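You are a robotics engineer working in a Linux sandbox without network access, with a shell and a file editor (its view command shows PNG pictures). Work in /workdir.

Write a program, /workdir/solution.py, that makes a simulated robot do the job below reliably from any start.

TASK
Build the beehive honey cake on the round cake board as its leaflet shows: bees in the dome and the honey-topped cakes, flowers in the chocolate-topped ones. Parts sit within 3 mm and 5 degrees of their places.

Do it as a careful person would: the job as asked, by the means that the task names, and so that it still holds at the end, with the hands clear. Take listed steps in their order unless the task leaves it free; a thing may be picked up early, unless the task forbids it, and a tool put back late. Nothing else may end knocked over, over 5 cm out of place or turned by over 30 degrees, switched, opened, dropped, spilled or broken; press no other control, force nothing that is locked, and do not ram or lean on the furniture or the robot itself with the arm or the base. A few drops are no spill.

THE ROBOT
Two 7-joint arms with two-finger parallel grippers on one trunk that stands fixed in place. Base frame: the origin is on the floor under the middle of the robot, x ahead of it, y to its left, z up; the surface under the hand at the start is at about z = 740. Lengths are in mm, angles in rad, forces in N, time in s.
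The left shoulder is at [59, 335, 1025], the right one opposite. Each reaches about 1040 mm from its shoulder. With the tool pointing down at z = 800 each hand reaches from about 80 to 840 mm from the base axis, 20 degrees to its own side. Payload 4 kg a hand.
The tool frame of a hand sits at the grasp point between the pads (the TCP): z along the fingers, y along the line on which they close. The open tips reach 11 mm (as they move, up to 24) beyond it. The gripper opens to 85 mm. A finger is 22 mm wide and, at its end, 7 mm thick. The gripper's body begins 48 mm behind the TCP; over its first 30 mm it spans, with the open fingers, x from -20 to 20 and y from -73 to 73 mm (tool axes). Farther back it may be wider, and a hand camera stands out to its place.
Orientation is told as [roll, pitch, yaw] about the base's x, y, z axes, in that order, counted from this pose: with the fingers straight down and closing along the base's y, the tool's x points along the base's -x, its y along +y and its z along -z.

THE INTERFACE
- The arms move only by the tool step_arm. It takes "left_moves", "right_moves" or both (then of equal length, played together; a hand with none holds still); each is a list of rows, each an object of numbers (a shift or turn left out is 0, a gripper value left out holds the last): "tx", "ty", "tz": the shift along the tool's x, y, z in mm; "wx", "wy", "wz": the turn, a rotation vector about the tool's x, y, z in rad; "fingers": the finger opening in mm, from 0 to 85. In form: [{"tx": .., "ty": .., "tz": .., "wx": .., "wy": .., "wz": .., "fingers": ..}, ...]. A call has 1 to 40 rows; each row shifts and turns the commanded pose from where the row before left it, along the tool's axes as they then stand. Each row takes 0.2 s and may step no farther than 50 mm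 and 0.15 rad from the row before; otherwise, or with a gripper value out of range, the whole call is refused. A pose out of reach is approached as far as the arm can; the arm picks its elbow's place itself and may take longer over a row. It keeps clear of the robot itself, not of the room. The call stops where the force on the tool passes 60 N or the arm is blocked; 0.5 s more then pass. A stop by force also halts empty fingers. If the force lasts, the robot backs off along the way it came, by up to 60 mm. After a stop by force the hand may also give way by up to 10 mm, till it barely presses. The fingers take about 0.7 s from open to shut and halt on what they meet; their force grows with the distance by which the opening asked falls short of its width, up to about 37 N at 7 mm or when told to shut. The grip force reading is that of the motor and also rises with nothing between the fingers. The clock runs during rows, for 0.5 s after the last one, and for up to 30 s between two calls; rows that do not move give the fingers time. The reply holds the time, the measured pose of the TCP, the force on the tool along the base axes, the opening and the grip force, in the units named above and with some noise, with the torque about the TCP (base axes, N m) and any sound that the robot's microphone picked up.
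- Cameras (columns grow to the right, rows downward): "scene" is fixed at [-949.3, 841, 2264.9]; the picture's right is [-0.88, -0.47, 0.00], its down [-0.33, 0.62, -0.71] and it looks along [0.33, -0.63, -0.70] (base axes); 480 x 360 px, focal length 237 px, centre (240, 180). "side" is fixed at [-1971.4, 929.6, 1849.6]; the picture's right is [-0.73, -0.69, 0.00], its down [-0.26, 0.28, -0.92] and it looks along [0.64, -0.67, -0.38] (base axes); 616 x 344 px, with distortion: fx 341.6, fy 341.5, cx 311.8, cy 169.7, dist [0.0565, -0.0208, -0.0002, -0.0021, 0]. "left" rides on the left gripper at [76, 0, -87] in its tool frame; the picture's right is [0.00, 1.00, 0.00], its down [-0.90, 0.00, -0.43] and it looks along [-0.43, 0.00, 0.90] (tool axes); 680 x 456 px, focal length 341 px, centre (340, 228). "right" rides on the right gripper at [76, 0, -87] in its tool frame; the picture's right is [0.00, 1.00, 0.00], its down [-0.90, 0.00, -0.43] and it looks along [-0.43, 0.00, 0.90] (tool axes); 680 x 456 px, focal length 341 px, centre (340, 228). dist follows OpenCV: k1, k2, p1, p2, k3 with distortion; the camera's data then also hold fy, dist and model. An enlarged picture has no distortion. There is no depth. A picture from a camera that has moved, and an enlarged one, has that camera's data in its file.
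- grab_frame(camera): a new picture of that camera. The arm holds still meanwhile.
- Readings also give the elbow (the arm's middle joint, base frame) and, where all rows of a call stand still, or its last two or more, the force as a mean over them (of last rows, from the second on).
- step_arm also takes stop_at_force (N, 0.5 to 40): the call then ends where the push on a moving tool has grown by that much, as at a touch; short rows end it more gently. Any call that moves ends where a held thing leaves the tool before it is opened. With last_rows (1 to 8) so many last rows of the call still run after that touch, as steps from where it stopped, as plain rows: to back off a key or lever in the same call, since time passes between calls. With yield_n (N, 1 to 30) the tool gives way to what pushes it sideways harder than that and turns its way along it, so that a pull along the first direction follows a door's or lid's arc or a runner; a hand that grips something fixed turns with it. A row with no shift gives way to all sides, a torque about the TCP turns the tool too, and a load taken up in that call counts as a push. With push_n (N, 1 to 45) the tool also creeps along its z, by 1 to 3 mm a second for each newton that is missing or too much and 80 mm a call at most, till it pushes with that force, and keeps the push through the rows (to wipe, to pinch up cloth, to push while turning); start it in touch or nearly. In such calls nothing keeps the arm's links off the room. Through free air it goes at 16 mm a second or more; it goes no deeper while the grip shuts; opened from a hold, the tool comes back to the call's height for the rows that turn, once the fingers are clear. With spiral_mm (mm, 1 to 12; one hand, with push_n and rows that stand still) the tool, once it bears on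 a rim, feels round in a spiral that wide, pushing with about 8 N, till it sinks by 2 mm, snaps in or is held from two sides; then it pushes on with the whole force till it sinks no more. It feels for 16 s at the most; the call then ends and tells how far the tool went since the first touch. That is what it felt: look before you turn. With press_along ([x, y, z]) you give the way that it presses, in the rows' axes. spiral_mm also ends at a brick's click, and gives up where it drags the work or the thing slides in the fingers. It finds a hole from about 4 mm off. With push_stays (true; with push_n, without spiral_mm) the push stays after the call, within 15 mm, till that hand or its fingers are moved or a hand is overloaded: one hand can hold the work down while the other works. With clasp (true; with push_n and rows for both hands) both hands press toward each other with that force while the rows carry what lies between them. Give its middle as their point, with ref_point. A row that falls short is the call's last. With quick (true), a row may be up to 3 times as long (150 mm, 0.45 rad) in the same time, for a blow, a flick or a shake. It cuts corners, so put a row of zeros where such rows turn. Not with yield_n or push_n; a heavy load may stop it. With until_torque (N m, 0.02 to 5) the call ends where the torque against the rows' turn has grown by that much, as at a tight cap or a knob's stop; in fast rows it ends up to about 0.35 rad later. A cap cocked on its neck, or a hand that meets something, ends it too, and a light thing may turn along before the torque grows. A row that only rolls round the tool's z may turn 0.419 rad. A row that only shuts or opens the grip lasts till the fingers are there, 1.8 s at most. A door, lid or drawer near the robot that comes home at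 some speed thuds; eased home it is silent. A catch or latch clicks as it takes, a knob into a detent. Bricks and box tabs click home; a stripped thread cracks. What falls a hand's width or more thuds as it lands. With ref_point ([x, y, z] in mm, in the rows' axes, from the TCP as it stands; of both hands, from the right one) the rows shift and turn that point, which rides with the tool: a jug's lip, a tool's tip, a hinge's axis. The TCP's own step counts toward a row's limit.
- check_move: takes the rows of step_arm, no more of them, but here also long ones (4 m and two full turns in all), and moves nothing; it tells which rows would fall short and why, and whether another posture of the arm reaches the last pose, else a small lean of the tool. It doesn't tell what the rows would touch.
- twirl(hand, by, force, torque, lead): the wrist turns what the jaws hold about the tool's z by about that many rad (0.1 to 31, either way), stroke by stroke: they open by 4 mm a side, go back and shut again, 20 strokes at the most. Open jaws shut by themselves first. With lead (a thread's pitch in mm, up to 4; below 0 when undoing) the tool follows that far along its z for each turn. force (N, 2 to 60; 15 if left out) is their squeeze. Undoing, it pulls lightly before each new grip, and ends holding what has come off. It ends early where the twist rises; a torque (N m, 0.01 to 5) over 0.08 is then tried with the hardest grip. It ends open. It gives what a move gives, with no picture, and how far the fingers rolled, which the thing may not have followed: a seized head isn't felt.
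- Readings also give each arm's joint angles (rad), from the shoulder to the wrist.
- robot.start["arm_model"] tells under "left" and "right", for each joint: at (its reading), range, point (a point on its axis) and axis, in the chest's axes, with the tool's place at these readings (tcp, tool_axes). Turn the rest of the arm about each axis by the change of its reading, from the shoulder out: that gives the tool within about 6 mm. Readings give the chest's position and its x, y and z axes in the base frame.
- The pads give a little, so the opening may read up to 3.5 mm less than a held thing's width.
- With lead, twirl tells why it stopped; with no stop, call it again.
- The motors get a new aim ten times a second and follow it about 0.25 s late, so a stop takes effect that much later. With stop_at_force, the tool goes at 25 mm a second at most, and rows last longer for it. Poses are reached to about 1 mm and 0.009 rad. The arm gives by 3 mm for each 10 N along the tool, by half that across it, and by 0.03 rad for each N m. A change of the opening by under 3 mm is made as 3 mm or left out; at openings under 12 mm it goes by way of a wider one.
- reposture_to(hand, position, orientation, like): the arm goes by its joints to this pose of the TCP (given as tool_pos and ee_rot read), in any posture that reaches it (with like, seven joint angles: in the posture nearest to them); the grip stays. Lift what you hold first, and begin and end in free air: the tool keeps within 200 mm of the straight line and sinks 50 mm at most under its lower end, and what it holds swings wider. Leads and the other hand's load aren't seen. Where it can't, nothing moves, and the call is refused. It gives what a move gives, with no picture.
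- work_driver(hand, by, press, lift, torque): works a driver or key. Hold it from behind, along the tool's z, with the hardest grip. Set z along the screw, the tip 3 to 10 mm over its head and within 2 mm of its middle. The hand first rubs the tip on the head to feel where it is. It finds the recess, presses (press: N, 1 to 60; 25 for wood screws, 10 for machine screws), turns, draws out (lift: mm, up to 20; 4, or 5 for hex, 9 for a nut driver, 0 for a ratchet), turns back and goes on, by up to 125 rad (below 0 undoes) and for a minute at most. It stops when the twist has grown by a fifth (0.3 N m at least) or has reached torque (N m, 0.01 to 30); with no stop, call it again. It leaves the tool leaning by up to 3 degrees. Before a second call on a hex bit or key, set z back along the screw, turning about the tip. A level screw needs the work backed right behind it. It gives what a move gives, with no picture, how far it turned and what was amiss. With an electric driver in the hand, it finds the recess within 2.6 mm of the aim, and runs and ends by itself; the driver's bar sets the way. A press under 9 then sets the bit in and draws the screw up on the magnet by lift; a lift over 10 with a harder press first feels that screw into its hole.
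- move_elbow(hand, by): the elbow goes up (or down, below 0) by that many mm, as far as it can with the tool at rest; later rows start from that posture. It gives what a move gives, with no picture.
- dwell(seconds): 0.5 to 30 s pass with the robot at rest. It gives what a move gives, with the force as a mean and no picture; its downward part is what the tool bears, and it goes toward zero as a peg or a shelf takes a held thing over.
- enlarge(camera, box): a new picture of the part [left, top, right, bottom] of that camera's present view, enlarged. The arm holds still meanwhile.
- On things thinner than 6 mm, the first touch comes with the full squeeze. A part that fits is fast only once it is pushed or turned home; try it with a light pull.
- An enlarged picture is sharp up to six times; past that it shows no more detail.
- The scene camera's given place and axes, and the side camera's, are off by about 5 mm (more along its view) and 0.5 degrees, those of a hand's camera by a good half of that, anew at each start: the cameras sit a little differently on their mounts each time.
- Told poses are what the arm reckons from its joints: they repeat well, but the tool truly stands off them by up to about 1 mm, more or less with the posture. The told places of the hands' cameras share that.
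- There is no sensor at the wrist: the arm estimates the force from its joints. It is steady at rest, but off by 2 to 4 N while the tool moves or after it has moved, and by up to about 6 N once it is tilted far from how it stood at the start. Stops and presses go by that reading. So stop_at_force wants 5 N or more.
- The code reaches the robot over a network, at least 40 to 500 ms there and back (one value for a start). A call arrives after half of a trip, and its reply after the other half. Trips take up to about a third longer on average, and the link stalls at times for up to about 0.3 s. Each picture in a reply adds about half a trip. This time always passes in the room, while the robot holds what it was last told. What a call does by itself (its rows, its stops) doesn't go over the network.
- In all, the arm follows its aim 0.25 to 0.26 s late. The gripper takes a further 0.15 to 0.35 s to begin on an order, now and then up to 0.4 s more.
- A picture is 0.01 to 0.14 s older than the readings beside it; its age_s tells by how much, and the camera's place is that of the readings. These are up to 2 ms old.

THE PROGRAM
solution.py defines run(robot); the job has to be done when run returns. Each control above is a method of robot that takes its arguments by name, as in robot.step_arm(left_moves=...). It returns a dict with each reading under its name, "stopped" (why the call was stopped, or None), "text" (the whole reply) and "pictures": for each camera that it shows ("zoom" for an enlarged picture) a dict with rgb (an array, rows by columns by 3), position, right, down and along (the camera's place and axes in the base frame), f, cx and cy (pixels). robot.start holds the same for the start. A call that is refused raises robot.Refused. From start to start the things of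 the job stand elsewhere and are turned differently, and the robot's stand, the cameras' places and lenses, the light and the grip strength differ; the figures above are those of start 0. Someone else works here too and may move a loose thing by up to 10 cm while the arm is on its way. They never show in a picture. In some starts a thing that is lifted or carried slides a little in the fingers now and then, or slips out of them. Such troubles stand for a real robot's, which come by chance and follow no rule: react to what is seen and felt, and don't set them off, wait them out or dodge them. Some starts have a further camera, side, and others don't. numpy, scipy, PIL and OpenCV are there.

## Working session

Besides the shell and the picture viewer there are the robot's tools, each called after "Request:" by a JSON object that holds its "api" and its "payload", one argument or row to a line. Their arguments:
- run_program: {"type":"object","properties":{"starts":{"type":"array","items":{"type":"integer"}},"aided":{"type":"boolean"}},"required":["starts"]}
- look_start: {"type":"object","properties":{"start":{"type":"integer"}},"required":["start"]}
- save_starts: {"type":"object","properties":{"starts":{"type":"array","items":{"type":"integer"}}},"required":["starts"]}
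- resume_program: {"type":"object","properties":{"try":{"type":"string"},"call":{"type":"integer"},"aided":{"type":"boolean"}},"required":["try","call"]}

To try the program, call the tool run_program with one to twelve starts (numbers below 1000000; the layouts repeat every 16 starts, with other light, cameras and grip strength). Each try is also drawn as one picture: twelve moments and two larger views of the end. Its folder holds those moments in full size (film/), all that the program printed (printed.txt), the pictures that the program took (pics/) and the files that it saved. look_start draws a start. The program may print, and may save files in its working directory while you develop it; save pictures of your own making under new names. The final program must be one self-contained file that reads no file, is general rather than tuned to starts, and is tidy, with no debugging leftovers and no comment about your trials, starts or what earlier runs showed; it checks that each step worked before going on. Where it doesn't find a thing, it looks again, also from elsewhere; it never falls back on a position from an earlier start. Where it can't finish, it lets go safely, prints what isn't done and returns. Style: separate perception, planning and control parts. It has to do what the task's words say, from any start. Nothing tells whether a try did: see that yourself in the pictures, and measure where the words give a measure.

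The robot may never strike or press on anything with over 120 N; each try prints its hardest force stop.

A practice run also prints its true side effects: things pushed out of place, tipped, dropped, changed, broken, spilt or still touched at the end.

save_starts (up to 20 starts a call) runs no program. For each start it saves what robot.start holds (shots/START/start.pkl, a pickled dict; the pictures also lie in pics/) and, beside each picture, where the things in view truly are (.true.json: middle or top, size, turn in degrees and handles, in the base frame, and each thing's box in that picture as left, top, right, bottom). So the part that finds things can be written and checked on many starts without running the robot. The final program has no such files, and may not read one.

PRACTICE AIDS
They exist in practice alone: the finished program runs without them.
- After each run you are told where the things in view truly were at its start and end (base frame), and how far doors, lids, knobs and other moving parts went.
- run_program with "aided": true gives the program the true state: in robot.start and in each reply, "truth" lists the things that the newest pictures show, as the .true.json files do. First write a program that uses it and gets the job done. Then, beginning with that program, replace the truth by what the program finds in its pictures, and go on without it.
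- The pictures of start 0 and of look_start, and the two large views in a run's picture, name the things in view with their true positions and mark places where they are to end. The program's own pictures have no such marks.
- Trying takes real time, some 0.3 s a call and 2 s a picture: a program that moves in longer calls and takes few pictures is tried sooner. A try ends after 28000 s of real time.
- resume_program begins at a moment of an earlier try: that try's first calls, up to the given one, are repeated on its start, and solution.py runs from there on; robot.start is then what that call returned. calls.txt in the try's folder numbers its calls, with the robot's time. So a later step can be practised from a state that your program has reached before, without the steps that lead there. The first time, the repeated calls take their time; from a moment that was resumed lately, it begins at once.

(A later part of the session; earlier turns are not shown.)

```bash
cd /workdir; cat src/34_steps.py src/40_control.py
```

```text
LEANS = np.array([0, 15, 26, 35, 42, 48, 55, 62]) * DEGREE
FINGER_PLAY = 4.0            # room between an open finger and the part
PAD_LIFT = 1.4               # least height of the pads over what the part rests on
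HOVER = 50.0                 # height from which the hand comes straight down
STEP_COST = 3.0              # what one more transfer counts for against awkwardness

# Holds inside a ring: the tool's lean, where its tip is (off the ring's axis, over its foot), and
# where a finger's back meets the wall (off the closing line, behind the finger's face).
RING_HOLDS = [(0, (0, 9.5), (11, 7)), (20, (3.5, 5.8), (8, 13)), (26, (6.5, 7.8), (8, 13)),
              (35, (9, 8.8), (6, 13))]

Pinch = namedtuple("Pinch", "centre axis width spread cost")
Grasp = namedtuple("Grasp", "tool width loose tight cost")    # openings: in touch, clear, holding
Step = namedtuple("Step", "arm grasp site pose cost")


@dataclass(eq=False)
class Site:
    """Poses in which a part can rest at one spot, measured from the anchor. A topper may be
    let go that high over its seat, to slide down its hole."""
    poses: list
    base: Thing = None
    anchor: Thing = None
    drop: float = 0.0
    cost: float = 0.0

    @property
    def floor(self):
        return TABLE if self.base is None else self.base.top[2]


def hole_site(kind, cake, yaws, cost=0.0):
    poses = [level(cake.top + kind.seat * Z, yaw) for yaw in yaws]
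    return Site(poses, cake, cake, kind.tip - kind.seat - 6 if cake.kind is not DOME else 2, cost)


def goal_site(place, board):
    yaws = yaw_of(board.pose) + place.kind.yaws
    if place.kind.tip:
        return hole_site(place.kind, place.below.part, yaws)
    return Site([level(apply(board.pose, place.point), yaw) for yaw in yaws],
                place.below.part if place.below else board, board)


def holder_sites(world, part):
    """The holes of the placed cakes in which a topper can stand to be taken anew."""
    own = HONEY if part.kind is BEE else CHOCOLATE
    return [hole_site(part.kind, cake, around(24), 2.0 * (cake.kind is not own))
            for cake in world.all_of(HONEY) + world.all_of(CHOCOLATE)
            if part.kind.tip and cake.base and set(world.resting_on(cake)) <= {part}]


def table_sites(world, part):
    """Free spots where a part can be laid down, turned, to be taken anew."""
    stable = [rest for rest in part.kind.rests if not part.kind.tip or rest[2, 2] < 0.8]
    rest = max(stable, key=lambda rest: rest[2, :3] @ part.pose[2, :3])
    return [Site([level(spot, yaw) @ rest for yaw in around(16)], drop=part.kind.tip / 4)
            for spot in world.free_spots(part, 3)]


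def closing_along(axis, lean):
    """The rotation of a tool that closes along a level axis and leans about it."""
    return spin(lean * axis) @ np.c_[np.cross(Z, axis), axis, -Z]


def pinches(kind, pose):
    """The level lines along which the fingers can close on a cake, or on a topper's head."""
    sideways = pose[:3, 0] if abs(pose[2, 2]) > 0.8 else np.cross(Z, pose[:3, 2])
    first, waist = np.arctan2(sideways[1], sideways[0]), apply(pose, kind.waist * Z)
    if kind.tip:
        cloud = apply(pose, np.vstack([piece.vertices for piece in kind.shape.pieces[:-1]]))
        for axis in heading(first + around(20)[:10]):
            along = cloud @ axis
            near, far = (cloud[abs(along - end) < 0.3].mean(0) for end in (min(along), max(along)))
            spread, width = norm(np.cross(far - near, axis)) / 2, np.ptp(along)
            yield Pinch((near + far) / 2, axis, width, spread,
                        0.4 * spread + 0.25 * flat_distance((near + far) / 2, pose[:3, 3]))
    else:
        for axis in heading(first + kind.yaws[:len(kind.yaws) // 2]):
            yield Pinch(waist, axis, 2 * kind.radius, 0, 0)


def inner_grasps(kind):
    """Ways to hold a ring with the backs of the fingers against the wall of its hole."""
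    for axis, (lean, (ahead, up), (aside, behind)) in itertools.product(heading(around(24)), RING_HOLDS):
        if kind is DOORWAY and abs(axis[1]) > 0.72:
            continue
        width = 2 * (np.sqrt(kind.bore ** 2 - aside ** 2) - behind)
        for signed in {lean, -lean}:
            turn = closing_along(axis, signed * DEGREE)
            tip = ahead * unit(turn[:, 2] * (1, 1, 0)) + up * Z
            yield Grasp(frame(tip - fingertip(width) * turn[:, 2], turn), width,
                        max(width - 2 * FINGER_PLAY - 1, 0), width + 4, lean / 20)


def spares_stick(kind, grasp):
    """Whether a topper's stick stays clear of the pads."""
    x, y, z = apply(inv(grasp.tool), np.outer(np.linspace(-7, -kind.tip, 12), Z)).T
    return not ((abs(x) < 12) & (abs(y) > grasp.width / 2 - 1.5) & (z < fingertip(grasp.width) + 1)).any()


def outer_grasps(kind, pose, floor):
    """Ways to hold a part between the fingers, for each pinch and each lean of the tool."""
    back = inv(pose)
    for pinch in pinches(kind, pose):
        bite = min(kind.bite, pinch.centre[2] - floor - PAD_LIFT - 0.1)
        gaps = pinch.width + np.array([0, 2 * FINGER_PLAY, -kind.squeeze])
        for axis, lean in itertools.product((pinch.axis, -pinch.axis), np.r_[LEANS, -LEANS[1:]]):
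            if lean and pinch.spread > 4.2:
                continue
            turn, sine, cosine = closing_along(axis, lean), abs(np.sin(lean)), np.cos(lean)
            depth = max(bite / (sine + cosine), (bite - 11 * sine) / cosine)
            if lean:
                offsets = [(np.sign(-turn[2, 0]) * (11 - (bite - depth * cosine) / sine), 0)]
            else:
                offsets = [(share * (9.5 - pinch.spread), abs(share))
                           for share in ((0, -0.5, 0.5, -1, 1) if kind.tip else (0,))]
            for offset, cost in offsets:
                point = pinch.centre - turn @ (offset, 0, fingertip(pinch.width) - depth)
                grasp = Grasp(back @ frame(point, turn), *gaps, pinch.cost + cost + abs(lean))
                if not kind.tip or spares_stick(kind, grasp):
                    yield grasp


def grasps_of(kind, pose, floor):
    """Ways to hold a part that rests so, with the tool's pose in the part's frame."""
    return inner_grasps(kind) if kind.held_inside else outer_grasps(kind, pose, floor)


def efforts(world, arms, part, site, grasps):
    """The costs of taking the part from a site and of putting it there, by arm, pose and grasp."""
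    widths = np.array([grasp.width for grasp in grasps])
    tools = np.array(site.poses)[:, None] @ np.array([grasp.tool for grasp in grasps])
    drops = np.maximum(site.floor + PAD_LIFT - pad_bottom(tools, widths), 0)
    tools[..., 2, 3] += drops
    hovering = tools.copy()
    hovering[..., 2, 3] += HOVER
    costs = np.array([arm.linkage.strain(tools) + arm.linkage.strain(hovering) for arm in arms]) / 2
    costs[:, (drops > site.drop + 0.6) | (tools[..., 2, 2] > -0.4)] = np.inf
    tried = np.nonzero(np.isfinite(costs).any(0))
    gaps, which = np.unique([round(grasp.loose) for grasp in grasps], return_inverse=True)
    pads, bodies = (placed(tools[tried], np.array([balls(gap) for gap in gaps])[which[tried[1]]])
                    for balls in (pad_balls, body_balls))
    room = np.min([world.room(pads, [part, site.base]), world.room(bodies, [part]) - 2,
                   headroom(bodies) - 2], axis=0)
    sight = unit(tools[tried][:, :3, :3] @ (-76, 0, 107))
    costs[:, tried[0], tried[1]] += (np.interp(room, (0.3, 2, 5, 10, 20), (5, 3, 1.2, 0.3, 0), np.inf)
                                     + np.interp(-sight[:, 2], (0, 0.2, 0.7), (3, 0.8, 0)))
    return np.where(drops > 0.6, np.inf, costs), costs + 0.12 * drops + site.cost


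def ranked_steps(world, arms, part, goals, stops, grip=None):
    """The next transfer of a part that is to reach one of the goal sites, perhaps by way of the
    stops, in the order of the whole chain's cost. The grip is (arm, grasp) if it is held."""
    kind, sites = part.kind, [*goals, *stops]
    grasps = [grip[1]] if grip else list(grasps_of(kind, part.pose, part.floor))
    if grip:
        opening = np.array([[0 if arm is grip[0] else np.inf] for arm in arms])
    else:
        opening = efforts(world, arms, part, Site([part.pose], part.base), grasps)[0][:, 0]
    possible = np.isfinite(opening).any(0)
    grasps, opening = list(itertools.compress(grasps, possible)), opening[:, possible]
    if not grasps:
        return []
    lies = {site: site.poses[0][2, 2].round(1) for site in sites}
    meant_for = [np.nan] * len(grasps)
    for lie, site in {lies[site]: site for site in stops}.items():
        grasps += [grasp for grasp in grasps_of(kind, site.poses[0], site.floor) if grasp.cost < 2]
        meant_for += [lie] * (len(grasps) - len(meant_for))
    takes, puts = (np.concatenate(costs, axis=1) for costs in
                   zip(*(efforts(world, arms, part, site, grasps) for site in sites)))
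    puts += [grasp.cost for grasp in grasps]
    targets = [(site, pose) for site in sites for pose in site.poses]
    takes[:, np.not_equal.outer([lies[site] for site, _ in targets], meant_for)] = np.inf
    remaining = np.array([0 if site in goals else np.inf for site, _ in targets])
    for _ in range(3):
        onward = (puts + remaining[:, None]).min(1, keepdims=True)
        remaining = np.minimum(remaining, STEP_COST + (takes + onward).min((0, 2)))
    totals = opening[:, None] + (puts + remaining[:, None])[..., :opening.shape[1]]
    best = zip(*np.unravel_index(np.argsort(totals, axis=None)[:400], totals.shape))
    return [Step(arms[a], grasps[g], *targets[t], totals[a, t, g])
            for a, t, g in best if totals[a, t, g] < np.inf]


def laden_balls(kind, grasp):
    """Balls that cover the hand and the part in it."""
    load = apply(inv(grasp.tool), kind.shape.hull.vertices)
    return np.vstack([hand_balls(grasp.width), np.c_[load, np.ones(len(load))]])


def letting_go(site, pose, grasp):
    """The tool's pose when it lets a part go over that pose, with the pads clear of the floor."""
    tool = pose @ grasp.tool
    return shifted(tool, max(0.5, site.floor + PAD_LIFT - pad_bottom(tool, grasp.width)) * Z)


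def workable(world, part, step, held):
    """Whether the arm's joints can go through the whole transfer."""
    arm, grasp, joints, start = step.arm, step.grasp, step.arm.joints, step.arm.aim
    legs = [(part.pose @ grasp.tool, hand_balls(grasp.loose)),
            (letting_go(step.site, step.pose, grasp), laden_balls(part.kind, grasp))]
    for tool, balls in legs[held:]:
        hover = shifted(tool, HOVER * Z)
        found = route(world, arm.linkage, joints, start, hover, balls, [part], 0.05 if held else 0.12)
        if not found or arm.linkage.follow(found[1], glide(hover, tool, 20), 0.05) is None:
            return False
        joints, start = found[1], hover
    return True


def plan_step(world, arms, part, goals, grip=None, made=(), failed=()):
    """The best workable transfer toward the goals, or None. Stops are only weighed if going
    straight is awkward. Further stops after those made, and grasps like those that failed,
    come last."""
    def cost(step):
        alike = sum(norm(spin_vector(inv(other.grasp.tool) @ step.grasp.tool)) < 0.3 for other in failed)
        return step.cost + 1.5 * alike + len(made) * (step.site not in goals) + 0.4 * step.arm.at_home

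    holders, best = holder_sites(world, part), None
    for stops, enough in (([], 1), (holders, 2), (holders + table_sites(world, part), 0)):
        steps = sorted(ranked_steps(world, arms, part, goals, stops, grip), key=cost)
        best = next((step for step in steps[:12] + steps[12::12] if (not best or cost(step) < cost(best))
                     and workable(world, part, step, grip is not None)), best)
        if best and cost(best) < enough * (STEP_COST + 1):
            break
    return best


def misplacement(place, board):
    """How far (mm) and by what angle a place's part is off it; a topper, off its cake's hole."""
    return deviation(place.kind, place.part.pose, goal_site(place, board).poses[0])


# ======================================================================================
# Control
# ======================================================================================

TOUCH = 7.0                  # force at which a careful move stops
LEAST_GRIP = 0.6             # grip force below which nothing is between the fingers
FINGER_STEP = 3.05           # the least change of the opening that the fingers make


class Mishap(Exception):
    """Something did not go as planned; the job looks again and plans anew."""


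class Lost(Mishap):
    """A thing isn't where it was believed to be, and is marked to be searched for."""

    def __init__(self, thing):
        super().__init__(f"the {thing.kind.name} isn't where it was")
        thing.lost = True


class Arm:
    """One arm with its gripper and camera. Both arms share one dict of the latest readings."""

    def __init__(self, robot, side, readings):
        self.robot, self.side, self.readings = robot, side, readings
        chest = frame(readings["chest position"], np.array(readings["chest axes"]).T)
        self.linkage = Linkage(readings["arm_model"][side], chest)
        self.home = self.linkage.forward(self.linkage.home)[0]
        self.aim = self.pose
        self.camera = Camera(robot.grab_frame(camera=side)["pictures"][side], self.pose)

    def read(self, name):
        return np.array(self.readings[f"{self.side}_{name}"], float)

    @property
    def pose(self):
        turn = Rotation.from_euler("xyz", self.read("ee_rot")).as_matrix()
        return frame(self.read("tool_pos"), turn @ POINTING_DOWN)

    @property
    def joints(self):
        return self.read("joint angles")

    @property
    def gap(self):
        return float(self.read("finger_gap"))

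    @property
    def pinching(self):
        return self.read("grip_force") > LEAST_GRIP

    @property
    def at_home(self):
        return norm(self.aim[:3, 3] - self.home[:3, 3]) < 20

    def call(self, control, **arguments):
        try:
            reply = getattr(self.robot, control)(**arguments)
        except self.robot.Refused as refusal:
            self.aim = self.pose
            raise Mishap(f"a move was refused: {refusal}") from refusal
        self.readings.update(reply)
        if reply["stopped"] or "commanded pose is now" in reply["text"]:
            self.aim = self.pose
            raise Mishap((reply["stopped"] or "the arm fell short").split(";")[0])

    def follow(self, poses, gap=None, **options):
        """Moves through the poses, one a row, and lets the arm come to rest. Rows are relative,
        so the aim is then drawn half way to where the arm is; the next move makes up for that."""
        rows = []
        for pose in poses:
            step, self.aim = inv(self.aim) @ pose, pose
            rows.append(dict(zip(("tx", "ty", "tz", "wx", "wy", "wz"),
                                 map(float, (*step[:3, 3], *spin_vector(step))))))
        rows += [{}, {}]
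        if gap is not None:
            rows[0]["fingers"] = float(min(gap, FULL_GAP))
        for first in range(0, len(rows), 40):
            self.call("step_arm", **{f"{self.side}_moves": rows[first:first + 40]}, **options)
        self.aim = shifted(self.aim, self.offset(self.aim) / 2)

    def offset(self, goal):
        """How the fingertips stand off their place at that pose."""
        return apply(self.pose, fingertip(0) * Z) - apply(goal, fingertip(0) * Z)

    def move(self, goal, stride=12.0):
        self.follow(glide(self.aim, goal, stride))

    def align(self, goal, within):
        """Creeps up to a pose nearby until the fingertips are that close to it sideways."""
        for _ in range(3):
            if (norm(self.offset(goal)[:2]) > within or abs(self.offset(goal)[2]) > 2
                    or norm(spin_vector(inv(goal) @ self.aim)) > 0.01):
                self.move(goal)

    def lower_to(self, z):
        """Goes straight down, the last stretch slowly, and stops at any touch."""
        goal = shifted(self.aim, (z - self.aim[2, 3]) * Z)
        near = shifted(goal, min(6, self.aim[2, 3] - z) * Z)
        self.follow(glide(self.aim, near, 3.5) + glide(near, goal, 2.1), stop_at_force=TOUCH)

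    def rise(self, height):
        near = shifted(self.aim, 8 * Z)
        self.follow(glide(self.aim, near, 4.1) + glide(near, shifted(self.aim, height * Z), 15))

    def set_gap(self, *gaps):
        """Goes through these openings, and to the last one again if the call is cut short."""
        rows = [{"fingers": float(np.clip(gap, 0, FULL_GAP))} for gap in gaps]
        for asked in (rows, rows[-1:]):
            with suppress(Mishap):
                return self.call("step_arm", **{f"{self.side}_moves": asked})

    def ease_gap(self, gap):
        """Goes to an opening in short steps, so that the fingers meet a part gently."""
        self.set_gap(*(gap + np.sign(self.gap - gap) * FINGER_STEP * np.arange(2, -1, -1)))

    def pinch(self, gap):
        """Closes to that opening, and by one more step if the grip is slack.
        Tells whether something is held."""
        self.ease_gap(gap)
        if not self.pinching:
            self.set_gap(gap - FINGER_STEP)
        return self.pinching

    def go_home(self):
        """Goes by the joints to the resting posture; the hand has to be in free air."""
        if abs(self.joints - self.linkage.home).max() > 0.3 or not self.at_home:
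            angles = Rotation.from_matrix(self.home[:3, :3] @ POINTING_DOWN).as_euler("xyz")
            self.call("reposture_to", hand=self.side, position=self.home[:3, 3].tolist(),
                      orientation=angles.tolist(), like=self.linkage.home.tolist())
            self.aim = self.home

    def look(self, points=None, margin=12.0):
        """A new view: the whole picture, or the part that shows these points."""
        if points is None:
            picture = self.robot.grab_frame(camera=self.side)["pictures"][self.side]
        else:
            box = self.camera.box_around(self.pose, points, margin)
            picture = self.robot.enlarge(camera=self.side, box=box)["pictures"]["zoom"]
        return View(picture, self.camera, self.pose, self.gap)

    def look_at_pads(self):
        return [self.look(apply(self.pose, pad.vertices), 5) for pad in pad_shape(self.gap).pieces]
```

```bash
cd /workdir; cat src/44_hands.py src/50_job.py
```

```text
class Hands:
    """Both arms in the world that they know. One works while the other rests at its side."""

    def __init__(self, robot):
        readings = dict(robot.start)
        self.arms = [Arm(robot, side, readings) for side in ("right", "left")]
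        self.world = World()
        self.active = self.arms[0]
        self.load = self.grasp = None        # what the active arm holds, and how
        self.way_out = None                  # the height at which it is clear of the parts again

    def travel(self, arm, goal, gap=None):
        if arm is not self.active:
            self.park()
            self.active = arm
        if self.load:
            balls = laden_balls(self.load.kind, self.grasp)
        else:
            balls = np.vstack([hand_balls(arm.gap), hand_balls(arm.gap if gap is None else gap)])
        found = route(self.world, arm.linkage, arm.joints, arm.aim, goal, balls, [self.load])
        if not found:
            raise Mishap("the arm has no free way")
        arm.follow(found[0], gap)
        if gap is not None and abs(arm.gap - min(gap, FULL_GAP)) > 3:
            arm.set_gap(gap)

    def park(self):
        arm = self.active
        if not arm.at_home:
            try:
                self.travel(arm, arm.home)
            except Mishap:
                back = unit(arm.home[:3, 3] - arm.aim[:3, 3]) * (100, 100, 0)
                arm.move(shifted(arm.aim, back + (arm.home[2, 3] - arm.aim[2, 3]) * Z))
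        arm.go_home()

    def back_off(self):
        """Comes straight up from among the parts."""
        arm = self.active
        if self.way_out is not None and self.way_out > arm.aim[2, 3] + 8:
            arm.rise(self.way_out - arm.aim[2, 3])
        self.way_out = None

    def go_and_look(self, target, eyes, points=None, margin=12.0):
        """A view of the target from one of the eyes, the earlier ones preferred."""
        options = [(cost + (arm is not self.active), tool, arm) for arm in self.arms
                   for cost, tool in viewpoints(self.world, arm, target, eyes)]
        for _, tool, arm in sorted(options, key=lambda option: option[0]):
            if route(self.world, arm.linkage, arm.joints, arm.aim, tool, hand_balls(arm.gap)):
                self.travel(arm, tool)
                return arm.look(points, margin)
        raise Mishap("there is no place to look from")

    def measure(self, view, thing, earlier=()):
        """Brings a thing's pose up to date from a view. Tells whether the view shows it."""
        fit = track(view, thing, self.world.things, earlier)
        if fit:
            self.world.correct(thing, fit.pose)
        return fit is not None

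    def take(self, part, step):
        """Comes down on the part, looking twice on the way, grips it and lifts it."""
        arm, grasp, planned = step.arm, step.grasp, part.pose
        tool, views = planned @ grasp.tool, []
        self.travel(arm, shifted(tool, HOVER * Z), grasp.loose)
        self.way_out = arm.aim[2, 3]
        clear = part.hull[:, 2].max() + 6 - pad_bottom(tool, grasp.width)
        for _ in range(2):
            view = arm.look(part.hull, 16)
            if not self.measure(view, part, views):
                raise Lost(part)
            views.append(view.screened(part, self.world.things))
            shift, turn = part.position - planned[:3, 3], spin_vector(part.pose @ inv(planned))
            if norm(shift) > 8 or norm(turn) > 0.3:
                raise Mishap("it lies otherwise than it seemed")
            tool = frame(planned[:3, 3] + shift * (1, 1, 0),
                         spin(turn * Z) @ planned[:3, :3]) @ grasp.tool
            arm.align(shifted(tool, clear * Z), 1.5 if len(views) == 1 else 0.8)
        arm.lower_to(tool[2, 3])
        if part.kind.held_inside:
            arm.ease_gap(grasp.tight)
        elif not arm.pinch(grasp.tight):
            arm.set_gap(grasp.loose)
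            raise Lost(part)
        held = inv(arm.pose) @ part.pose
        held[1, 3] = (inv(tool) @ part.pose)[1, 3]
        self.load, self.grasp = part, grasp._replace(tool=inv(held))
        part.base, part.studied = None, False
        self.back_off()
        if part.kind.held_inside:
            self.check_load(arm.look(self.load_hull()))

    def load_hull(self):
        return apply(self.active.pose @ inv(self.grasp.tool), self.load.kind.shape.hull.vertices)

    def check_load(self, view):
        """Measures how the part sits in the fingers, where it may have slid."""
        part = self.load
        fit = track_held(view, part.kind, inv(self.grasp.tool))
        if not fit:
            if self.active.pinching or part.kind.held_inside:
                self.lay_down()
            else:
                self.let_go()
            raise Lost(part)
        part.pose, self.grasp = view.tool @ fit.pose, self.grasp._replace(tool=inv(fit.pose))

    def let_go(self):
        self.load.pose, self.load = self.active.pose @ inv(self.grasp.tool), None
        self.active.set_gap(self.grasp.loose)

    def put(self, step):
        """Brings the held part over its site, looks at both twice, lowers it and lets go."""
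        arm, part, site = self.active, self.load, step.site
        anchor, kind = site.anchor, part.kind
        planned = anchor.pose if anchor else np.eye(4)

        def target():
            moved = anchor.pose @ inv(planned) if anchor else np.eye(4)
            turn = yaw_of(moved) if anchor and anchor.kind is BOARD else 0.0
            return frame(apply(moved, step.pose[:3, 3]), spin(turn * Z) @ step.pose[:3, :3])

        self.travel(arm, shifted(letting_go(site, target(), self.grasp), HOVER * Z))
        self.way_out, views = arm.aim[2, 3], []
        for _ in range(2):
            view = arm.look(np.vstack([self.load_hull(), *([anchor.hull] if anchor else [])]), 8)
            self.check_load(view)
            if anchor and not self.measure(view, anchor, views) and not views:
                raise Lost(anchor)
            views.append(view.screened(anchor or part, map(copy.copy, self.world.besides(anchor))))
            pose = target()
            poised = shifted(pose @ self.grasp.tool, (max(kind.tip - kind.seat, POCKET_DEPTH) + 4) * Z)
            arm.align(poised, 1.5 if len(views) == 1 else 0.5)
        arm.lower_to(letting_go(site, pose, self.grasp)[2, 3])
        self.let_go()
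        part.pose, part.base = pose, site.base
        self.back_off()
        if not (self.measure(arm.look(part.hull, 16), part) and within(AIMED_AT, kind, part.pose, pose)):
            raise Lost(part)

    def lay_down(self):
        """Lays the held part on a free spot of the table, however it sits in the fingers."""
        arm, part, hull = self.active, self.load, self.load_hull()
        lowest = min(hull[:, 2].min(), pad_bottom(arm.pose, arm.gap)) - PAD_LIFT
        hovers = [shifted(arm.aim, spot - (*hull.mean(0)[:2], lowest - HOVER))
                  for spot in self.world.free_spots(part, 6)]
        down = arm.aim[2, 3] + TABLE - lowest
        for hover in sorted(hovers, key=arm.linkage.strain):
            with suppress(Mishap):
                self.travel(arm, hover)
                break
        self.way_out, part.lost = arm.aim[2, 3], True
        with suppress(Mishap):
            arm.lower_to(down)
        self.let_go()
        self.back_off()


# ======================================================================================
# The job
# ======================================================================================

AIMED_AT = 1.8, 3.5 * DEGREE         # a part that was just put farther off than this is set again
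TOLERATED = 2.7, 4.5 * DEGREE        # the task's tolerance, less that of a measurement
BEARABLE = 4.0, 10 * DEGREE          # work goes on atop a part that seems no farther off than this
ATTEMPTS, ROUNDS = 14, 3

# Stations of the survey: rows of (x, z, forward lean), and each arm's y.
SURVEY_ROWS = (440, 1030, 0), (640, 1150, 0.7), (610, 1030, 0.12), (740, 1030, 0.55)
SURVEY_COLUMNS = {"right": (-400, -80), "left": (470, 170)}
SURVEY_SHIFTS = (0, 0, 0), (-30, -60, 20), (-30, 60, 20)


class Job:
    def __init__(self, robot):
        self.hands, self.places = Hands(robot), leaflet()
        self.world, self.survey_shifts = self.hands.world, itertools.cycle(SURVEY_SHIFTS)

    @property
    def board(self):
        return next(iter(self.world.all_of(BOARD)), None)

    def wake(self):
        """Sends the arms to their sides, and measures where their cameras sit."""
        for arm in self.hands.arms:
            views = arm.look_at_pads()
            with suppress(Mishap):
                arm.go_home()
            calibrate(arm.camera, views + arm.look_at_pads())

    def survey(self):
        """Looks the whole table over, in pairs of pictures, for what is missing of the kit and
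        for what is in the way. Each survey looks from other places than the one before."""
        pairs, world, shift = [], self.world, next(self.survey_shifts)
        for arm in self.hands.arms:
            for row, (x, z, lean) in enumerate(SURVEY_ROWS):
                turn = spin(-lean * Y) @ spin(TAU / 2 * Z) @ POINTING_DOWN
                for y in SURVEY_COLUMNS[arm.side][::(-1) ** row]:
                    with suppress(Mishap):
                        self.hands.travel(arm, frame(np.add((x, y, z), shift), turn), 0)
                        first = arm.look()
                        arm.move(shifted(arm.aim, 40 * Y), 41)
                        pairs.append((first, arm.look()))
        views = [view for view, _ in pairs if view.tool[2, 3] < 1100]
        world.things += detect(views, KINDS, world.things)
        points = np.vstack([np.empty((0, 3)), *(stereo_points(*pair, world.things) for pair in pairs)])
        world.set_clutter(pillars(points, world.things))
        for kind in (BEE, FLOWER):
            while world.lacks(kind) and self.follow_up(stray := Thing(kind, np.eye(4)), views):
                world.things.append(stray)
                world.set_clutter(pillars(points, world.things))

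    def study(self, thing, pose):
        """Looks for a thing near a pose, closely and from two sides. Tells whether it is there."""
        guess, others, views = replace(thing, pose=pose), self.world.besides(thing), []
        eyes = [guess.position + 70 * way + (-back, 0, 180 + thing.kind.radius)
                for back in (0, 70, 140) for way in heading(around(6) + TAU / 4)]
        eyes.sort(key=lambda eye: round(sum(other.hides(guess.hull, eye).mean() for other in others), 1))
        with suppress(Mishap):
            for _ in range(2):
                views.append(self.hands.go_and_look(guess.position, eyes, guess.hull, 22))
                eyes = [eye for eye in eyes if norm(eye - views[0].eye) > 110]
        fit = len(views) == 2 and examine(views, guess, others)
        if not fit or any(overlap(Thing(thing.kind, fit.pose), other)
                          for other in others if other.kind is thing.kind and not other.lost):
            return False
        self.world.correct(thing, fit.pose)
        thing.base, thing.studied, thing.lost = self.world.under(thing), False, False
        return True

    def follow_up(self, thing, views):
        """Studies each spot where the views may show the thing. Tells whether it was found."""
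        tried = []
        for view in views:
            for pose in sightings(view, thing, self.world.besides(thing)):
                if all(norm(pose[:3, 3] - point) > 8 for point in tried):
                    tried.append(pose[:3, 3])
                    if self.study(thing, pose):
                        return True
        return False

    def search(self, thing):
        """Finds a lost thing again: where it lay, then from above round there.
        If it is nowhere near, it is forgotten."""
        def views(middle):
            for target in [middle, *(middle + 110 * heading(around(4)))]:
                with suppress(Mishap):
                    yield self.hands.go_and_look(target, [target + (-back, 0, 300) for back in (0, 100, 200)])

        in_the_air = thing.position[2] > thing.floor + 35
        if not (not in_the_air and self.study(thing, thing.pose)
                or self.follow_up(thing, views(np.r_[thing.position[:2], TABLE]))):
            self.world.forget(thing)

    def find_doorway(self, ring):
        """Looks at the ring's side from one way after another, to learn how it is turned.
        A doorway that no view shows is taken to be in the part that was not seen."""
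        unseen, bearing = np.ones(360), yaw_of(ring.pose) - TAU / 4
        for _ in range(5):
            eyes = [ring.position + out * heading(bearing + aside) + up * Z
                    for aside in (0, 0.35, -0.35, 0.7, -0.7) for out, up in ((190, 190), (150, 170))]
            view = self.hands.go_and_look(ring.position, eyes, ring.hull)
            if not self.hands.measure(view, ring):
                raise Lost(ring)
            darkness = doorway_darkness(view.screened(ring, self.world.things), ring)
            unseen[np.isfinite(darkness)] = 0
            best = np.argmax(np.nan_to_num(darkness))
            ring.studied = darkness[best] > 0.4 and np.isfinite(darkness[[best - 2, best - 358]]).all()
            if not darkness[best] > 0.25:
                best = np.argmax(sum(np.roll(unseen, step) * (90 - abs(step)) for step in range(-45, 46)))
            bearing = best * DEGREE
            if ring.studied:
                break
        ring.pose = ring.pose @ level(0 * Z, bearing + TAU / 4 - yaw_of(ring.pose))

    def is_filled(self, place, limits=TOLERATED):
        part = place.part
        return (part in self.world.things and not part.lost
                and part.base is (place.below.part if place.below else self.board)
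                and part.base is not None and (part.studied or part.kind is not DOORWAY)
                and np.less(misplacement(place, self.board), limits).all())

    def recover(self):
        """Gets the hand clear, checks what it holds, and finds whatever is lost."""
        hands = self.hands
        hands.back_off()
        if hands.load:
            with suppress(Lost):
                hands.check_load(hands.active.look(hands.load_hull()))
        if hands.load and any(thing.lost for thing in self.world.things):
            hands.lay_down()
        for thing in list(self.world.things):
            if thing.lost and thing in self.world.things:
                self.search(thing)

    def bring(self, part, goals, done):
        """Moves a part toward the goal sites, transfer by transfer, until it is seen to be done."""
        hands, made, failed = self.hands, [], []
        for _ in range(ATTEMPTS):
            step = None
            try:
                self.recover()
                if part not in self.world.things or not goals():
                    break
                if part.kind is DOORWAY and not part.studied and not hands.load:
                    self.find_doorway(part)
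                if not hands.load and done():
                    return True
                grip = (hands.active, hands.grasp) if hands.load else None
                step = plan_step(self.world, hands.arms, part, goals(), grip, made, failed)
                if step:
                    if not hands.load:
                        hands.take(part, step)
                    hands.put(step)
                    made.append(step)
                elif hands.load:
                    hands.lay_down()
                elif not hands.active.at_home:
                    hands.park()
                else:
                    break
            except Mishap as mishap:
                print(f"{part.kind.name}: {mishap}")
                if step:
                    failed.append(step)
        self.free_hand()
        return False

    def set_aside(self, part):
        """Lays a part on a free spot of the table, after whatever rests on it."""
        start = part.position
        return (all(self.set_aside(load) for load in self.world.resting_on(part))
                and self.bring(part, lambda: [site for site in table_sites(self.world, part)
                                              if flat_distance(site.poses[0][:3, 3], start) > 80],
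                               lambda: part.base is None and flat_distance(part.position, start) > 60))

    def fill(self, place):
        """Brings a part to the place: any that is free, after taking away what lies on it or in
        the place, and if need be the loose parts round it. Tells whether one is seen to sit there."""
        world = self.world

        def goals():
            ready = self.board and (not place.below or self.is_filled(place.below, BEARABLE))
            return [goal_site(place, self.board)] if ready else []

        def bring():
            in_the_way = [thing for site in goals() for thing in world.taking_up(place.part, site)]
            return (all(self.set_aside(thing) for thing in world.resting_on(place.part) + in_the_way)
                    and self.bring(place.part, goals, lambda: self.is_filled(place, AIMED_AT))
                    or self.is_filled(place))

        taken = [other.part for other in self.places
                 if other is not place and self.is_filled(other, BEARABLE)]
        parts = [part for part in world.all_of(place.kind) if part not in taken]
        parts.sort(key=lambda part: (part is not place.part, not part.base, -world.room_around(part)))
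        for place.part in parts:
            if bring():
                return True
        return bool(parts) and any(
            place.part in world.things and goals() and self.set_aside(other) and bring()
            for other in world.loose_near(place.part))

    def inspect(self):
        """Looks at the board and at each thing on it once more."""
        hands, board = self.hands, self.board
        for foot in (place for place in self.places if not place.below):
            stack = [place for place in self.places if flat_distance(place.point, foot.point) < 1]
            top = stack[-1].part.top
            eyes = [top + (-back, 0, up) for up in (170, 220) for back in (0, 60, 120)]
            if not hands.measure(hands.go_and_look(top, eyes), board):
                raise Lost(board)
            view = hands.active.look(np.vstack([place.part.hull for place in stack]))
            for place in stack:
                if place.kind.tip and len(stack) > 2:
                    view = hands.active.look(place.part.hull)
                place.part.lost = not (hands.measure(view, place.part) and self.is_filled(place))

    def free_hand(self):
        with suppress(Mishap):
            self.hands.back_off()
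            if self.hands.load:
                self.hands.lay_down()

    def open_places(self):
        return [place for place in self.places if not self.is_filled(place)]

    def take_stock(self, *kinds):
        """Finds what is lost, and surveys the table while things of these kinds are missing."""
        with suppress(Mishap):
            self.recover()
        for _ in SURVEY_SHIFTS:
            if any(map(self.world.lacks, kinds)):
                self.survey()

    def build(self):
        """Fills the places in their order, then checks them all; what is amiss is done again."""
        self.wake()
        for _ in range(ROUNDS):
            for place in self.places:
                self.take_stock(BOARD, place.kind)
                if not self.is_filled(place) and not self.fill(place):
                    break
            else:
                with suppress(Mishap):
                    self.inspect()
                    self.recover()
                    if not self.open_places():
                        return

    def finish(self):
        """Lets go, takes the hands away and tells what isn't done."""
        self.free_hand()
        with suppress(Mishap):
            self.hands.park()
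        undone = Counter(place.kind.name for place in self.open_places())
        if undone:
            print("Not in place:", ", ".join(f"{count} x {name}" for name, count in undone.items()))


def run(robot):
    job = Job(robot)
    try:
        job.build()
    finally:
        job.finish()
```

```bash
cd /workdir; ls; ls dev; cat dev/rec.py dev/log.py dev/state.py; cat dev/x3.py; cat dev/l.sh; cat dev/g.py
```

```text
bak
build.py
dev
old
pics
runs
shots
solution.py
src
start0
tools_overview.py
view
_state.py
arm0.py
ba.py
ba1.py
ba2.py
ba3.py
ba4.py
base.py
c1.py
c2.py
c3.py
c4.py
cal0.pkl
cal0b.pkl
cal0b.py
colstat.py
d1.py
e1.py
e2.py
e3.py
ev.py
g.py
k1.py
k2.py
l.sh
lib.py
log.py
m1.py
m10.py
m11.py
m2.py
m3.py
m4.py
m5.py
m6.py
m7.py
m8.py
m9.py
mkck.py
mock.py
mocks.sh
mont.py
p1.py
p2.py
p3.py
q1.py
q2.py
q3.py
q4.py
q5.py
r1.py
rec.py
s1.py
s2.py
s3.py
s4.py
s5.py
show.py
state.py
sub.py
u.py
v.py
x1.py
x2.py
x3.py
import pickle,time
np.set_printoptions(precision=2,suppress=True,linewidth=200)
class Recorder:
    def __init__(s,robot):
        s.robot=robot;s.start=robot.start;s.Refused=robot.Refused;s.last={k:v for k,v in robot.start.items() if k not in('pictures','arm_model')};s.n=0;s.calls=0;s.truth=robot.start.get('truth')
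    def __getattr__(s,name):
        def call(**k):
            r=getattr(s.robot,name)(**k);s.calls+=1
            if r.get('pictures'):
                s.truth=r.get('truth');pic=dict(list(r['pictures'].values())[0]);pic['png']=cv2.imencode('.png',pic.pop('rgb'))[1]
                pickle.dump(dict(pic=pic,side=k['camera'],r=s.last,truth=s.truth,call=s.calls),open('p%03d.pkl'%s.n,'wb'));s.n+=1
            elif 'time' in r: s.last={k:v for k,v in r.items() if k!='pictures'}
            return r
        return call
def fs(f): return '%s yaw %.1f tilt %.1f q %.2f seen %.2f'%(f.pose[:3,3],np.degrees(yaw_of(f.pose)),np.degrees(tilt_of(f.pose)),f.quality,f.seen)
# development instrumentation: records pictures and prints what the job believes
import sys,traceback
NAME={'round cake board':BOARD,'doorway cake layer':DOORWAY,'widest plain cake layer':LAYERS[1],'wide cake layer':LAYERS[2],'medium cake layer':LAYERS[3],'narrow cake layer':LAYERS[4],'solid cake layer':LAYERS[5],'glazed cake dome':DOME,'honey-topped comb cake':HONEY,'chocolate-topped comb cake':CHOCOLATE,'sugar bee':BEE,'sugar flower':FLOWER}
G={};EV=[];LOG=open('log.txt','w')
def say(*a): print('%4.0f c%d'%(G['r'].last['time'],G['r'].calls),*a,file=LOG,flush=True)
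def mid(kind,pose):
    h=kind.shape.cloud;return apply(pose,(h.min(0)+h.max(0))/2)
def vs(kind,pose):
    T=G['r'].truth;T=T['things'] if isinstance(T,dict) else T
    c=[u for u in T or [] if NAME.get(u['name']) is kind]
    if not c: return ''
    u=min(c,key=lambda u:norm(u['centre']-mid(kind,pose)));return 'ERR %s true yaw %s tilt %s foot %s'%((mid(kind,pose)-u['centre']).round(1),u['yaw'],u['tilt'],u['foot_top_z'][0])
def desc(T): return 'lean %.0f az %.0f cam%s'%(np.degrees(np.arccos(-T[2,2].round(6))),np.degrees(np.arctan2(T[1,2],T[0,2])) if T[2,2]>-.999 else np.degrees(np.arctan2(T[1,0],T[0,0])),'^' if T[2,0]>.05 else 'v' if T[2,0]<-.05 else '-')
def dump(things): return [(KINDS.index(t.kind),t.pose,things.index(t.base) if t.base in things else None,t.studied,t.lost) for t in things]
def after(owner,name,fn):
    old=owner[name] if isinstance(owner,dict) else getattr(owner,name)
    def new(*a,**k):
        t0=time.process_time();r=old(*a,**k);G['dt']=time.process_time()-t0;fn(r,*a,**k);return r
    if isinstance(owner,dict): owner[name]=new
    else: setattr(owner,name,new)
def _track(r,view,thing,things,earlier=()):
    EV.append(dict(ev='track',pic=view.i,things=dump(things),i=things.index(thing) if thing in things else None,earlier=[v.i for v in earlier],fit=r and tuple(r)))
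    say('  p%d'%view.i,thing.kind.name[:9],'NONE' if r is None else fs(r)+' d %s '%(r.pose[:3,3]-thing.position).round(1),vs(thing.kind,thing.pose if r is None else r.pose))
def _held(r,view,kind,held,*a,**k):
    EV.append(dict(ev='held',pic=view.i,kind=KINDS.index(kind),held=held,fit=r and r.pose));q=r and 'q %.2f'%r.quality;r=r and r.pose
    say('  p%d'%view.i,'held',q,'NONE' if r is None else 'd %s turn %s'%((r[:3,3]-held[:3,3]).round(1),np.degrees(spin_vector(r@inv(held))).round(1)),vs(kind,view.tool@(held if r is None else r)))
def _plan(st,world,arms,part,goals,grip=None,*a):
    say('PLAN',part.kind.name,part.position.round(),'%.0fs'%G['dt'],st and '%s cost %.1f w%.1f %s > %s %s'%(st.arm.side,st.cost,st.grasp.width,'HELD' if grip else desc(part.pose@st.grasp.tool),'goal' if st.site in goals else 'hold' if st.site.base else 'table',desc(st.pose@st.grasp.tool)))
    if not grip: checkpoint()
def checkpoint():
    j=G['job'];T=j.world.things
    pickle.dump(dict(things=dump(T),cells=np.array(j.world.clutter.data),parts=[T.index(p.part) if p.part in T else None for p in j.places],cams={a.side:(a.camera.mount,a.camera.cast) for a in j.hands.arms},active=j.hands.active.side),open('ck%d.pkl'%G['r'].calls,'wb'))
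def _look(v,arm,*a,**k): v.i=G['r'].n-1
after(globals(),'track',_track);after(globals(),'track_held',_held);after(globals(),'plan_step',_plan);after(Arm,'look',_look)
after(globals(),'detect',lambda r,views,kinds,*a:say('detect p%d %.0fs'%(views[-1].i,G['dt']),[(t.kind.name[:9],t.position.round().tolist()) for t in r] if len(kinds)<5 else ('missing',[k.name for k in KINDS for _ in range(k.count-sum(t.kind is k for t in [*r,*a[0]]))])))
after(globals(),'calibrate',lambda f,*a:say('cal %.2f'%f.quality))
after(Arm,'set_gap',lambda r,a,*g:say('  gap asked %.1f is %.1f force %.1f'%(g[-1],a.gap,a.read('grip_force'))))
after(Arm,'lower_to',lambda r,a,z,*k:say('  lowered off',np.r_[a.offset(G['goal'])[:2],a.pose[2,3]-z].round(1),'F',a.read('wrist_force'),'gap %.1f grip %.1f'%(a.gap,a.read('grip_force'))))
after(Arm,'align',lambda r,a,g,p:G.update(goal=g))
after(Job,'find_doorway',lambda r,j,t:say('door yaw %.1f'%np.degrees(yaw_of(t.pose)),vs(t.kind,t.pose)))
def mis(j,p):
    if p.part not in j.world.things or not j.board: return '-'
    r=misplacement(p,j.board);return '%.1f/%.1f'%(r[0],np.degrees(r[1]))
after(Job,'is_filled',lambda r,j,p,*l:l and p.part and p.part.base and l[0] is AIMED_AT and say('CHECK',p.kind.name,mis(j,p),r))
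after(Job,'inspect',lambda r,j:say('INSPECT',*[mis(j,p)+'' if j.is_filled(p) else '!'+mis(j,p) for p in j.places]))
after(Job,'fill',lambda r,j,p:say('FILL',j.places.index(p),p.kind.name,r))
after(globals(),'examine',lambda f,V,t,*a:say('STUDY p%d %.0fs'%(V[0].i,G['dt']),t.kind.name[:9],t.position.round(),'NONE' if not f else fs(f),vs(t.kind,f.pose if f else t.pose)))
after(Hands,'lay_down',lambda r,h:say('LAID DOWN'))
after(Mishap,'__init__',lambda r,s,*a:say('MISHAP',*a))
def _job(r,j,robot):
    G['job']=j;S=globals().get('STATE')
    if S:
        S=pickle.loads(S);T=j.world.things=[Thing(KINDS[k],p,None,*s[:2]) for k,p,b,*s in S['things']];j.world.clutter=cKDTree(S['cells'])
        for t,(k,p,b,*s) in zip(T,S['things']): t.base=None if b is None else T[b]
        for p,i in zip(j.places,S['parts']): p.part=None if i is None else T[i]
        for a in j.hands.arms:
            a.camera.mount,a.camera.cast=S['cams'][a.side]
            if a.side==S['active']: j.hands.active=a
        j.wake=lambda:None
after(Job,'__init__',_job)
_run=run
def run(robot):
    G['r']=Recorder(robot)
    try: _run(G['r'])
    except Exception: traceback.print_exc(file=LOG);print(traceback.format_exc()[-400:])
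    finally:
        pickle.dump(EV,open('events.pkl','wb'));pickle.dump({a.side:a.camera.mount for a in G['job'].hands.arms},open('mounts.pkl','wb'));checkpoint();say('END cpu %.0f'%time.process_time())
import sys
open('/workdir/dev/_state.py','w').write('STATE=%r\n'%open(f'/workdir/runs/{sys.argv[1]}/ck{sys.argv[2]}.pkl','rb').read())
def tru(k):
    T=G['r'].truth;T=T['things'] if isinstance(T,dict) else T
    u=[u for u in T if NAME.get(u['name']) is k][0];return np.r_[u['centre'],u['yaw'],u['tilt']],u
def geom(k,lean,D,link):
    up=np.arange(0,30,.25);P=[(x,u,7) for x in(-11,11) for u in up]+[(x,0,7) for x in np.arange(-11,11,.25)]
    if link: P+=[(x,u+7,13) for x in(-9,9) for u in up]+[(x,7,13) for x in np.arange(-9,9,.25)]
    x,u,y=np.array(P).T;s,c=np.sin(lean),np.cos(lean);h=x*c+u*s;z=-x*s+u*c;m=z<z.min()+D
    cs=np.arange(-12,12,.25);half=(np.sqrt(np.maximum(k.bore**2-(h[m]-cs[:,None])**2,0))-y[m]).min(1)
    return 2*half.max(),cs[half.argmax()],z.min()
def trial(j,t,lean,D,link,sq):
    h=j.hands;a=j.hands.arms[1];k=t.kind;lean*=DEGREE;w,c,z0=geom(k,lean,D,link);op=geom(k,lean,D,1)[0]-8;gaps=w+sq-3.05*np.arange(2,-1,-1);gaps=gaps[gaps>op+2.9]
    def T(az,sg):
        axis=heading(az);turn=spin(sg*lean*axis)@np.c_[np.cross(Z,axis),axis,-Z];low=unit(turn[:,0]*(1,1,0))*np.sign(-turn[2,0])
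        return frame(t.position-c*low+(16-D-z0)*Z-fingertip(w)*turn[:,2],turn)
    key=min(itertools.product(around(24),(1,-1)),key=lambda q:a.linkage.strain(T(*q))+a.linkage.strain(shifted(T(*q),50*Z))+5*(T(*q)[2,0]<0))
    if norm((inv(a.aim)@T(*key))[:3,3])>45 or norm(spin_vector(inv(a.aim)@T(*key)))>.5: h.travel(a,shifted(T(*key),40*Z),max(op,0))
    a.move(shifted(T(*key),22*Z));a.set_gap(max(op,0));v=a.look(t.hull);p0,u=tru(k);t.pose=level((*p0[:2],740));h.measure(v,t);t.pose=level((*t.position[:2],740))
    T=T(*key);a.align(shifted(T,22*Z),.8);out=''
    try:
        a.lower_to(T[2,3]);a.set_gap(*gaps);out='%.1f/%.1f'%(a.gap,a.grip_force);a.rise(20);a.look();p1=tru(k)[0]-p0;out+=' up %s'%p1
        if p1[2]>10:
            A=a.aim;a.follow([shifted(A,d) for d in((-25,0,25),(-60,0,25),(-25,0,25),(0,0,0))]);a.look();out+=' shaken %s'%(tru(k)[0]-p0)
        a.lower_to(T[2,3]+.5)
    except Mishap as m: out+=' MISHAP '+str(m)[:60]
    try: a.set_gap(max(op,0));a.rise(22)
    except Mishap as m: out+=' RELEASE '+str(m)[:60];a.rise(22)
    v=a.look(t.hull);f=refine([v],k.shape.pinched(inv(t.pose)@a.pose,.01),t.pose,resting(k));say('X lean %.0f D%.1f L%d w%.1f sq%d'%(lean/DEGREE,D,link,w,sq),out,'end',tru(k)[0]-p0,'dent %.0f%% q%.0f'%(100*f.squash,100*f.quality))
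def build(j):
    t=j.world.all_of(LAYERS[2])[0]
    for lean,D,link,sqs in((20,7,0,(0,2,4,6)),(20,11,1,(-2,0,2,4,6,8)),(15,6.8,0,(2,4,6)),(15,9.5,1,(2,4,6)),(26,13,1,(2,4,6)),(20,14,1,(0,2,4,6))):
        for sq in sqs: trial(j,t,lean,D,link,sq)
Job.build=build;Job.finish=lambda j:None
#!/bin/bash
# dev/l.sh RUN from_time to_time [grep]
awk -v a=$2 -v b=$3 '$1>=a && $1<=b' runs/$1/log.txt | grep -E "${4:-.}" | sed -E 's/\[ +/[/g; s/ +\]/]/g; s/  +/ /g; s/true yaw/Y/; s/ seen [0-9.]+//; s/([0-9]\.[0-9])[0-9]([] ])/\1\2/g; s/\.( |\])/\1/g; s/\.0( |\]|$)/\1/g'
# grip statistics from logs
import sys,re,collections
for run in sys.argv[1:]:
    D=collections.defaultdict(list);L=open(f'runs/{run}/log.txt').read().split('\n')
    for i,l in enumerate(L):
        m=re.search(r'PLAN (.*?) \[.* w([\d.]+) (lean \d+|HELD)',l)
        if m: k,w,ln=m[1][:9],float(m[2]),m[3]
        m=re.search(r'gap asked ([\d.]+) is ([\d.]+) force ([\d.]+)',l)
        if m and float(m[1])<w: D[k].append('%+.1f/%.0f%s'%(float(m[2])-float(m[1]),float(m[3]),'!' if 'left the tool' in L[i+1] else ''))
    print(run)
    for k,v in D.items(): print(' ',k,*v[:28])
```

```bash
cd /workdir; ls runs; python3 -m dev.g 022_start22 022_start28 022_start45 022_start62; ls runs/022_start62 | grep -v '^p[0-9]'; cat build.py
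```

```text
002_start0
003_start0
004_start0
005_start0
006_start0
007_start0
008_start0
008_start1
009_start2
009_start3
009_start4
009_start5
009_start6
009_start7
010_start3
010_start5
010_start8
010_start9
011_start2
012_start0
012_start2
013_start0
013_start2
014_start0
015_start0
016_start0
016_start2
016_start6
016_start7
017_start0
017_start10
017_start11
018_start0
019_start0
020_start0
021_start0
022_start22
022_start28
022_start45
022_start62
022_start22
  doorway l +0.5/0
  widest pl +0.2/0
  wide laye -0.6/0
  medium la +0.1/0
  narrow la +1.1/1
  solid lay -0.4/3
  dome +0.4/1
  honey-top -0.9/4 +0.7/1 -1.1/6 -1.1/6 -0.3/2
  chocolate -1.1/5 +1.2/2 -1.1/6
  sugar bee +1.6/14 +1.7/9 +1.5/10 +1.9/9 +1.5/4 +0.1/2 +1.7/9 +1.8/9 +1.6/5 +1.9/10 +1.5/14 +1.9/6 +1.5/12 +1.7/4 +1.9/9
  sugar flo +1.4/4 +1.4/3 +1.4/4
022_start28
  doorway l +0.4/0
  widest pl +0.1/0
  wide laye +0.7/0
  medium la -0.4/0
  narrow la +1.2/2
  solid lay +1.2/3
  dome +1.2/2
  honey-top +1.6/2 +1.6/2 +0.8/3
  chocolate +1.6/3 +1.6/3 +1.2/3
  sugar bee +1.5/2 +1.4/8 +1.6/2 +1.4/2 +1.7/4 +1.6/2 +1.9/4 +1.5/2 +2.3/3 +1.4/2
  sugar flo +1.7/3 +1.7/2 +1.8/2
022_start45
  doorway l -0.3/0
  widest pl -0.3/0
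  wide laye -0.3/0
  medium la +0.4/0
  narrow la +0.4/1
  solid lay -0.9/4
  dome +0.4/2
  honey-top +0.7/2 -0.4/5 -0.4/4
  chocolate -0.7/4 -0.7/5 -0.4/4 -0.7/5
  sugar bee +1.5/6 +1.3/2 +1.4/5 +1.3/4 +1.5/5 +1.9/18 +1.3/3 +1.5/6 +1.3/4
  sugar flo +1.4/6 +1.5/6 +0.0/28! +1.3/4 -0.1/28!
022_start62
  doorway l +0.0/0
  widest pl +0.1/0
  wide laye -0.2/0
  medium la +1.7/0
  narrow la -0.3/2
  solid lay +0.8/1
  dome -0.4/3
  honey-top -4.8/17! +0.0/2 -3.3/21! +1.1/2
  chocolate +0.0/4 +0.9/1 -0.9/4 +0.9/2
  sugar bee +1.7/4 +1.5/5 +1.6/4 +1.7/13 +1.5/4 +1.7/14 +2.0/15 +1.5/4 +2.0/4
  sugar flo +1.7/4 +1.7/3 +1.7/4
calls.txt
ck104.pkl
ck120.pkl
ck137.pkl
ck155.pkl
ck171.pkl
ck189.pkl
ck211.pkl
ck232.pkl
ck256.pkl
ck278.pkl
ck295.pkl
ck314.pkl
ck332.pkl
ck348.pkl
ck364.pkl
ck381.pkl
ck397.pkl
ck419.pkl
ck434.pkl
ck452.pkl
ck469.pkl
ck487.pkl
ck511.pkl
ck530.pkl
ck547.pkl
ck564.pkl
ck602.pkl
ck83.pkl
events.pkl
film
film.png
log.txt
mounts.pkl
pics
printed.txt
solution.py
import glob,sys
src=''.join(open(f).read() for f in sorted(glob.glob('/workdir/src/*.py')))
open('/workdir/dev/lib.py','w').write(src.rstrip()+'\n')
if len(sys.argv)>1:
    extra=''.join('\n\n'+open(f).read() for f in sys.argv[1:] if f!='final')
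    open('/workdir/solution.py','w').write(src.rstrip()+'\n'+extra)
```

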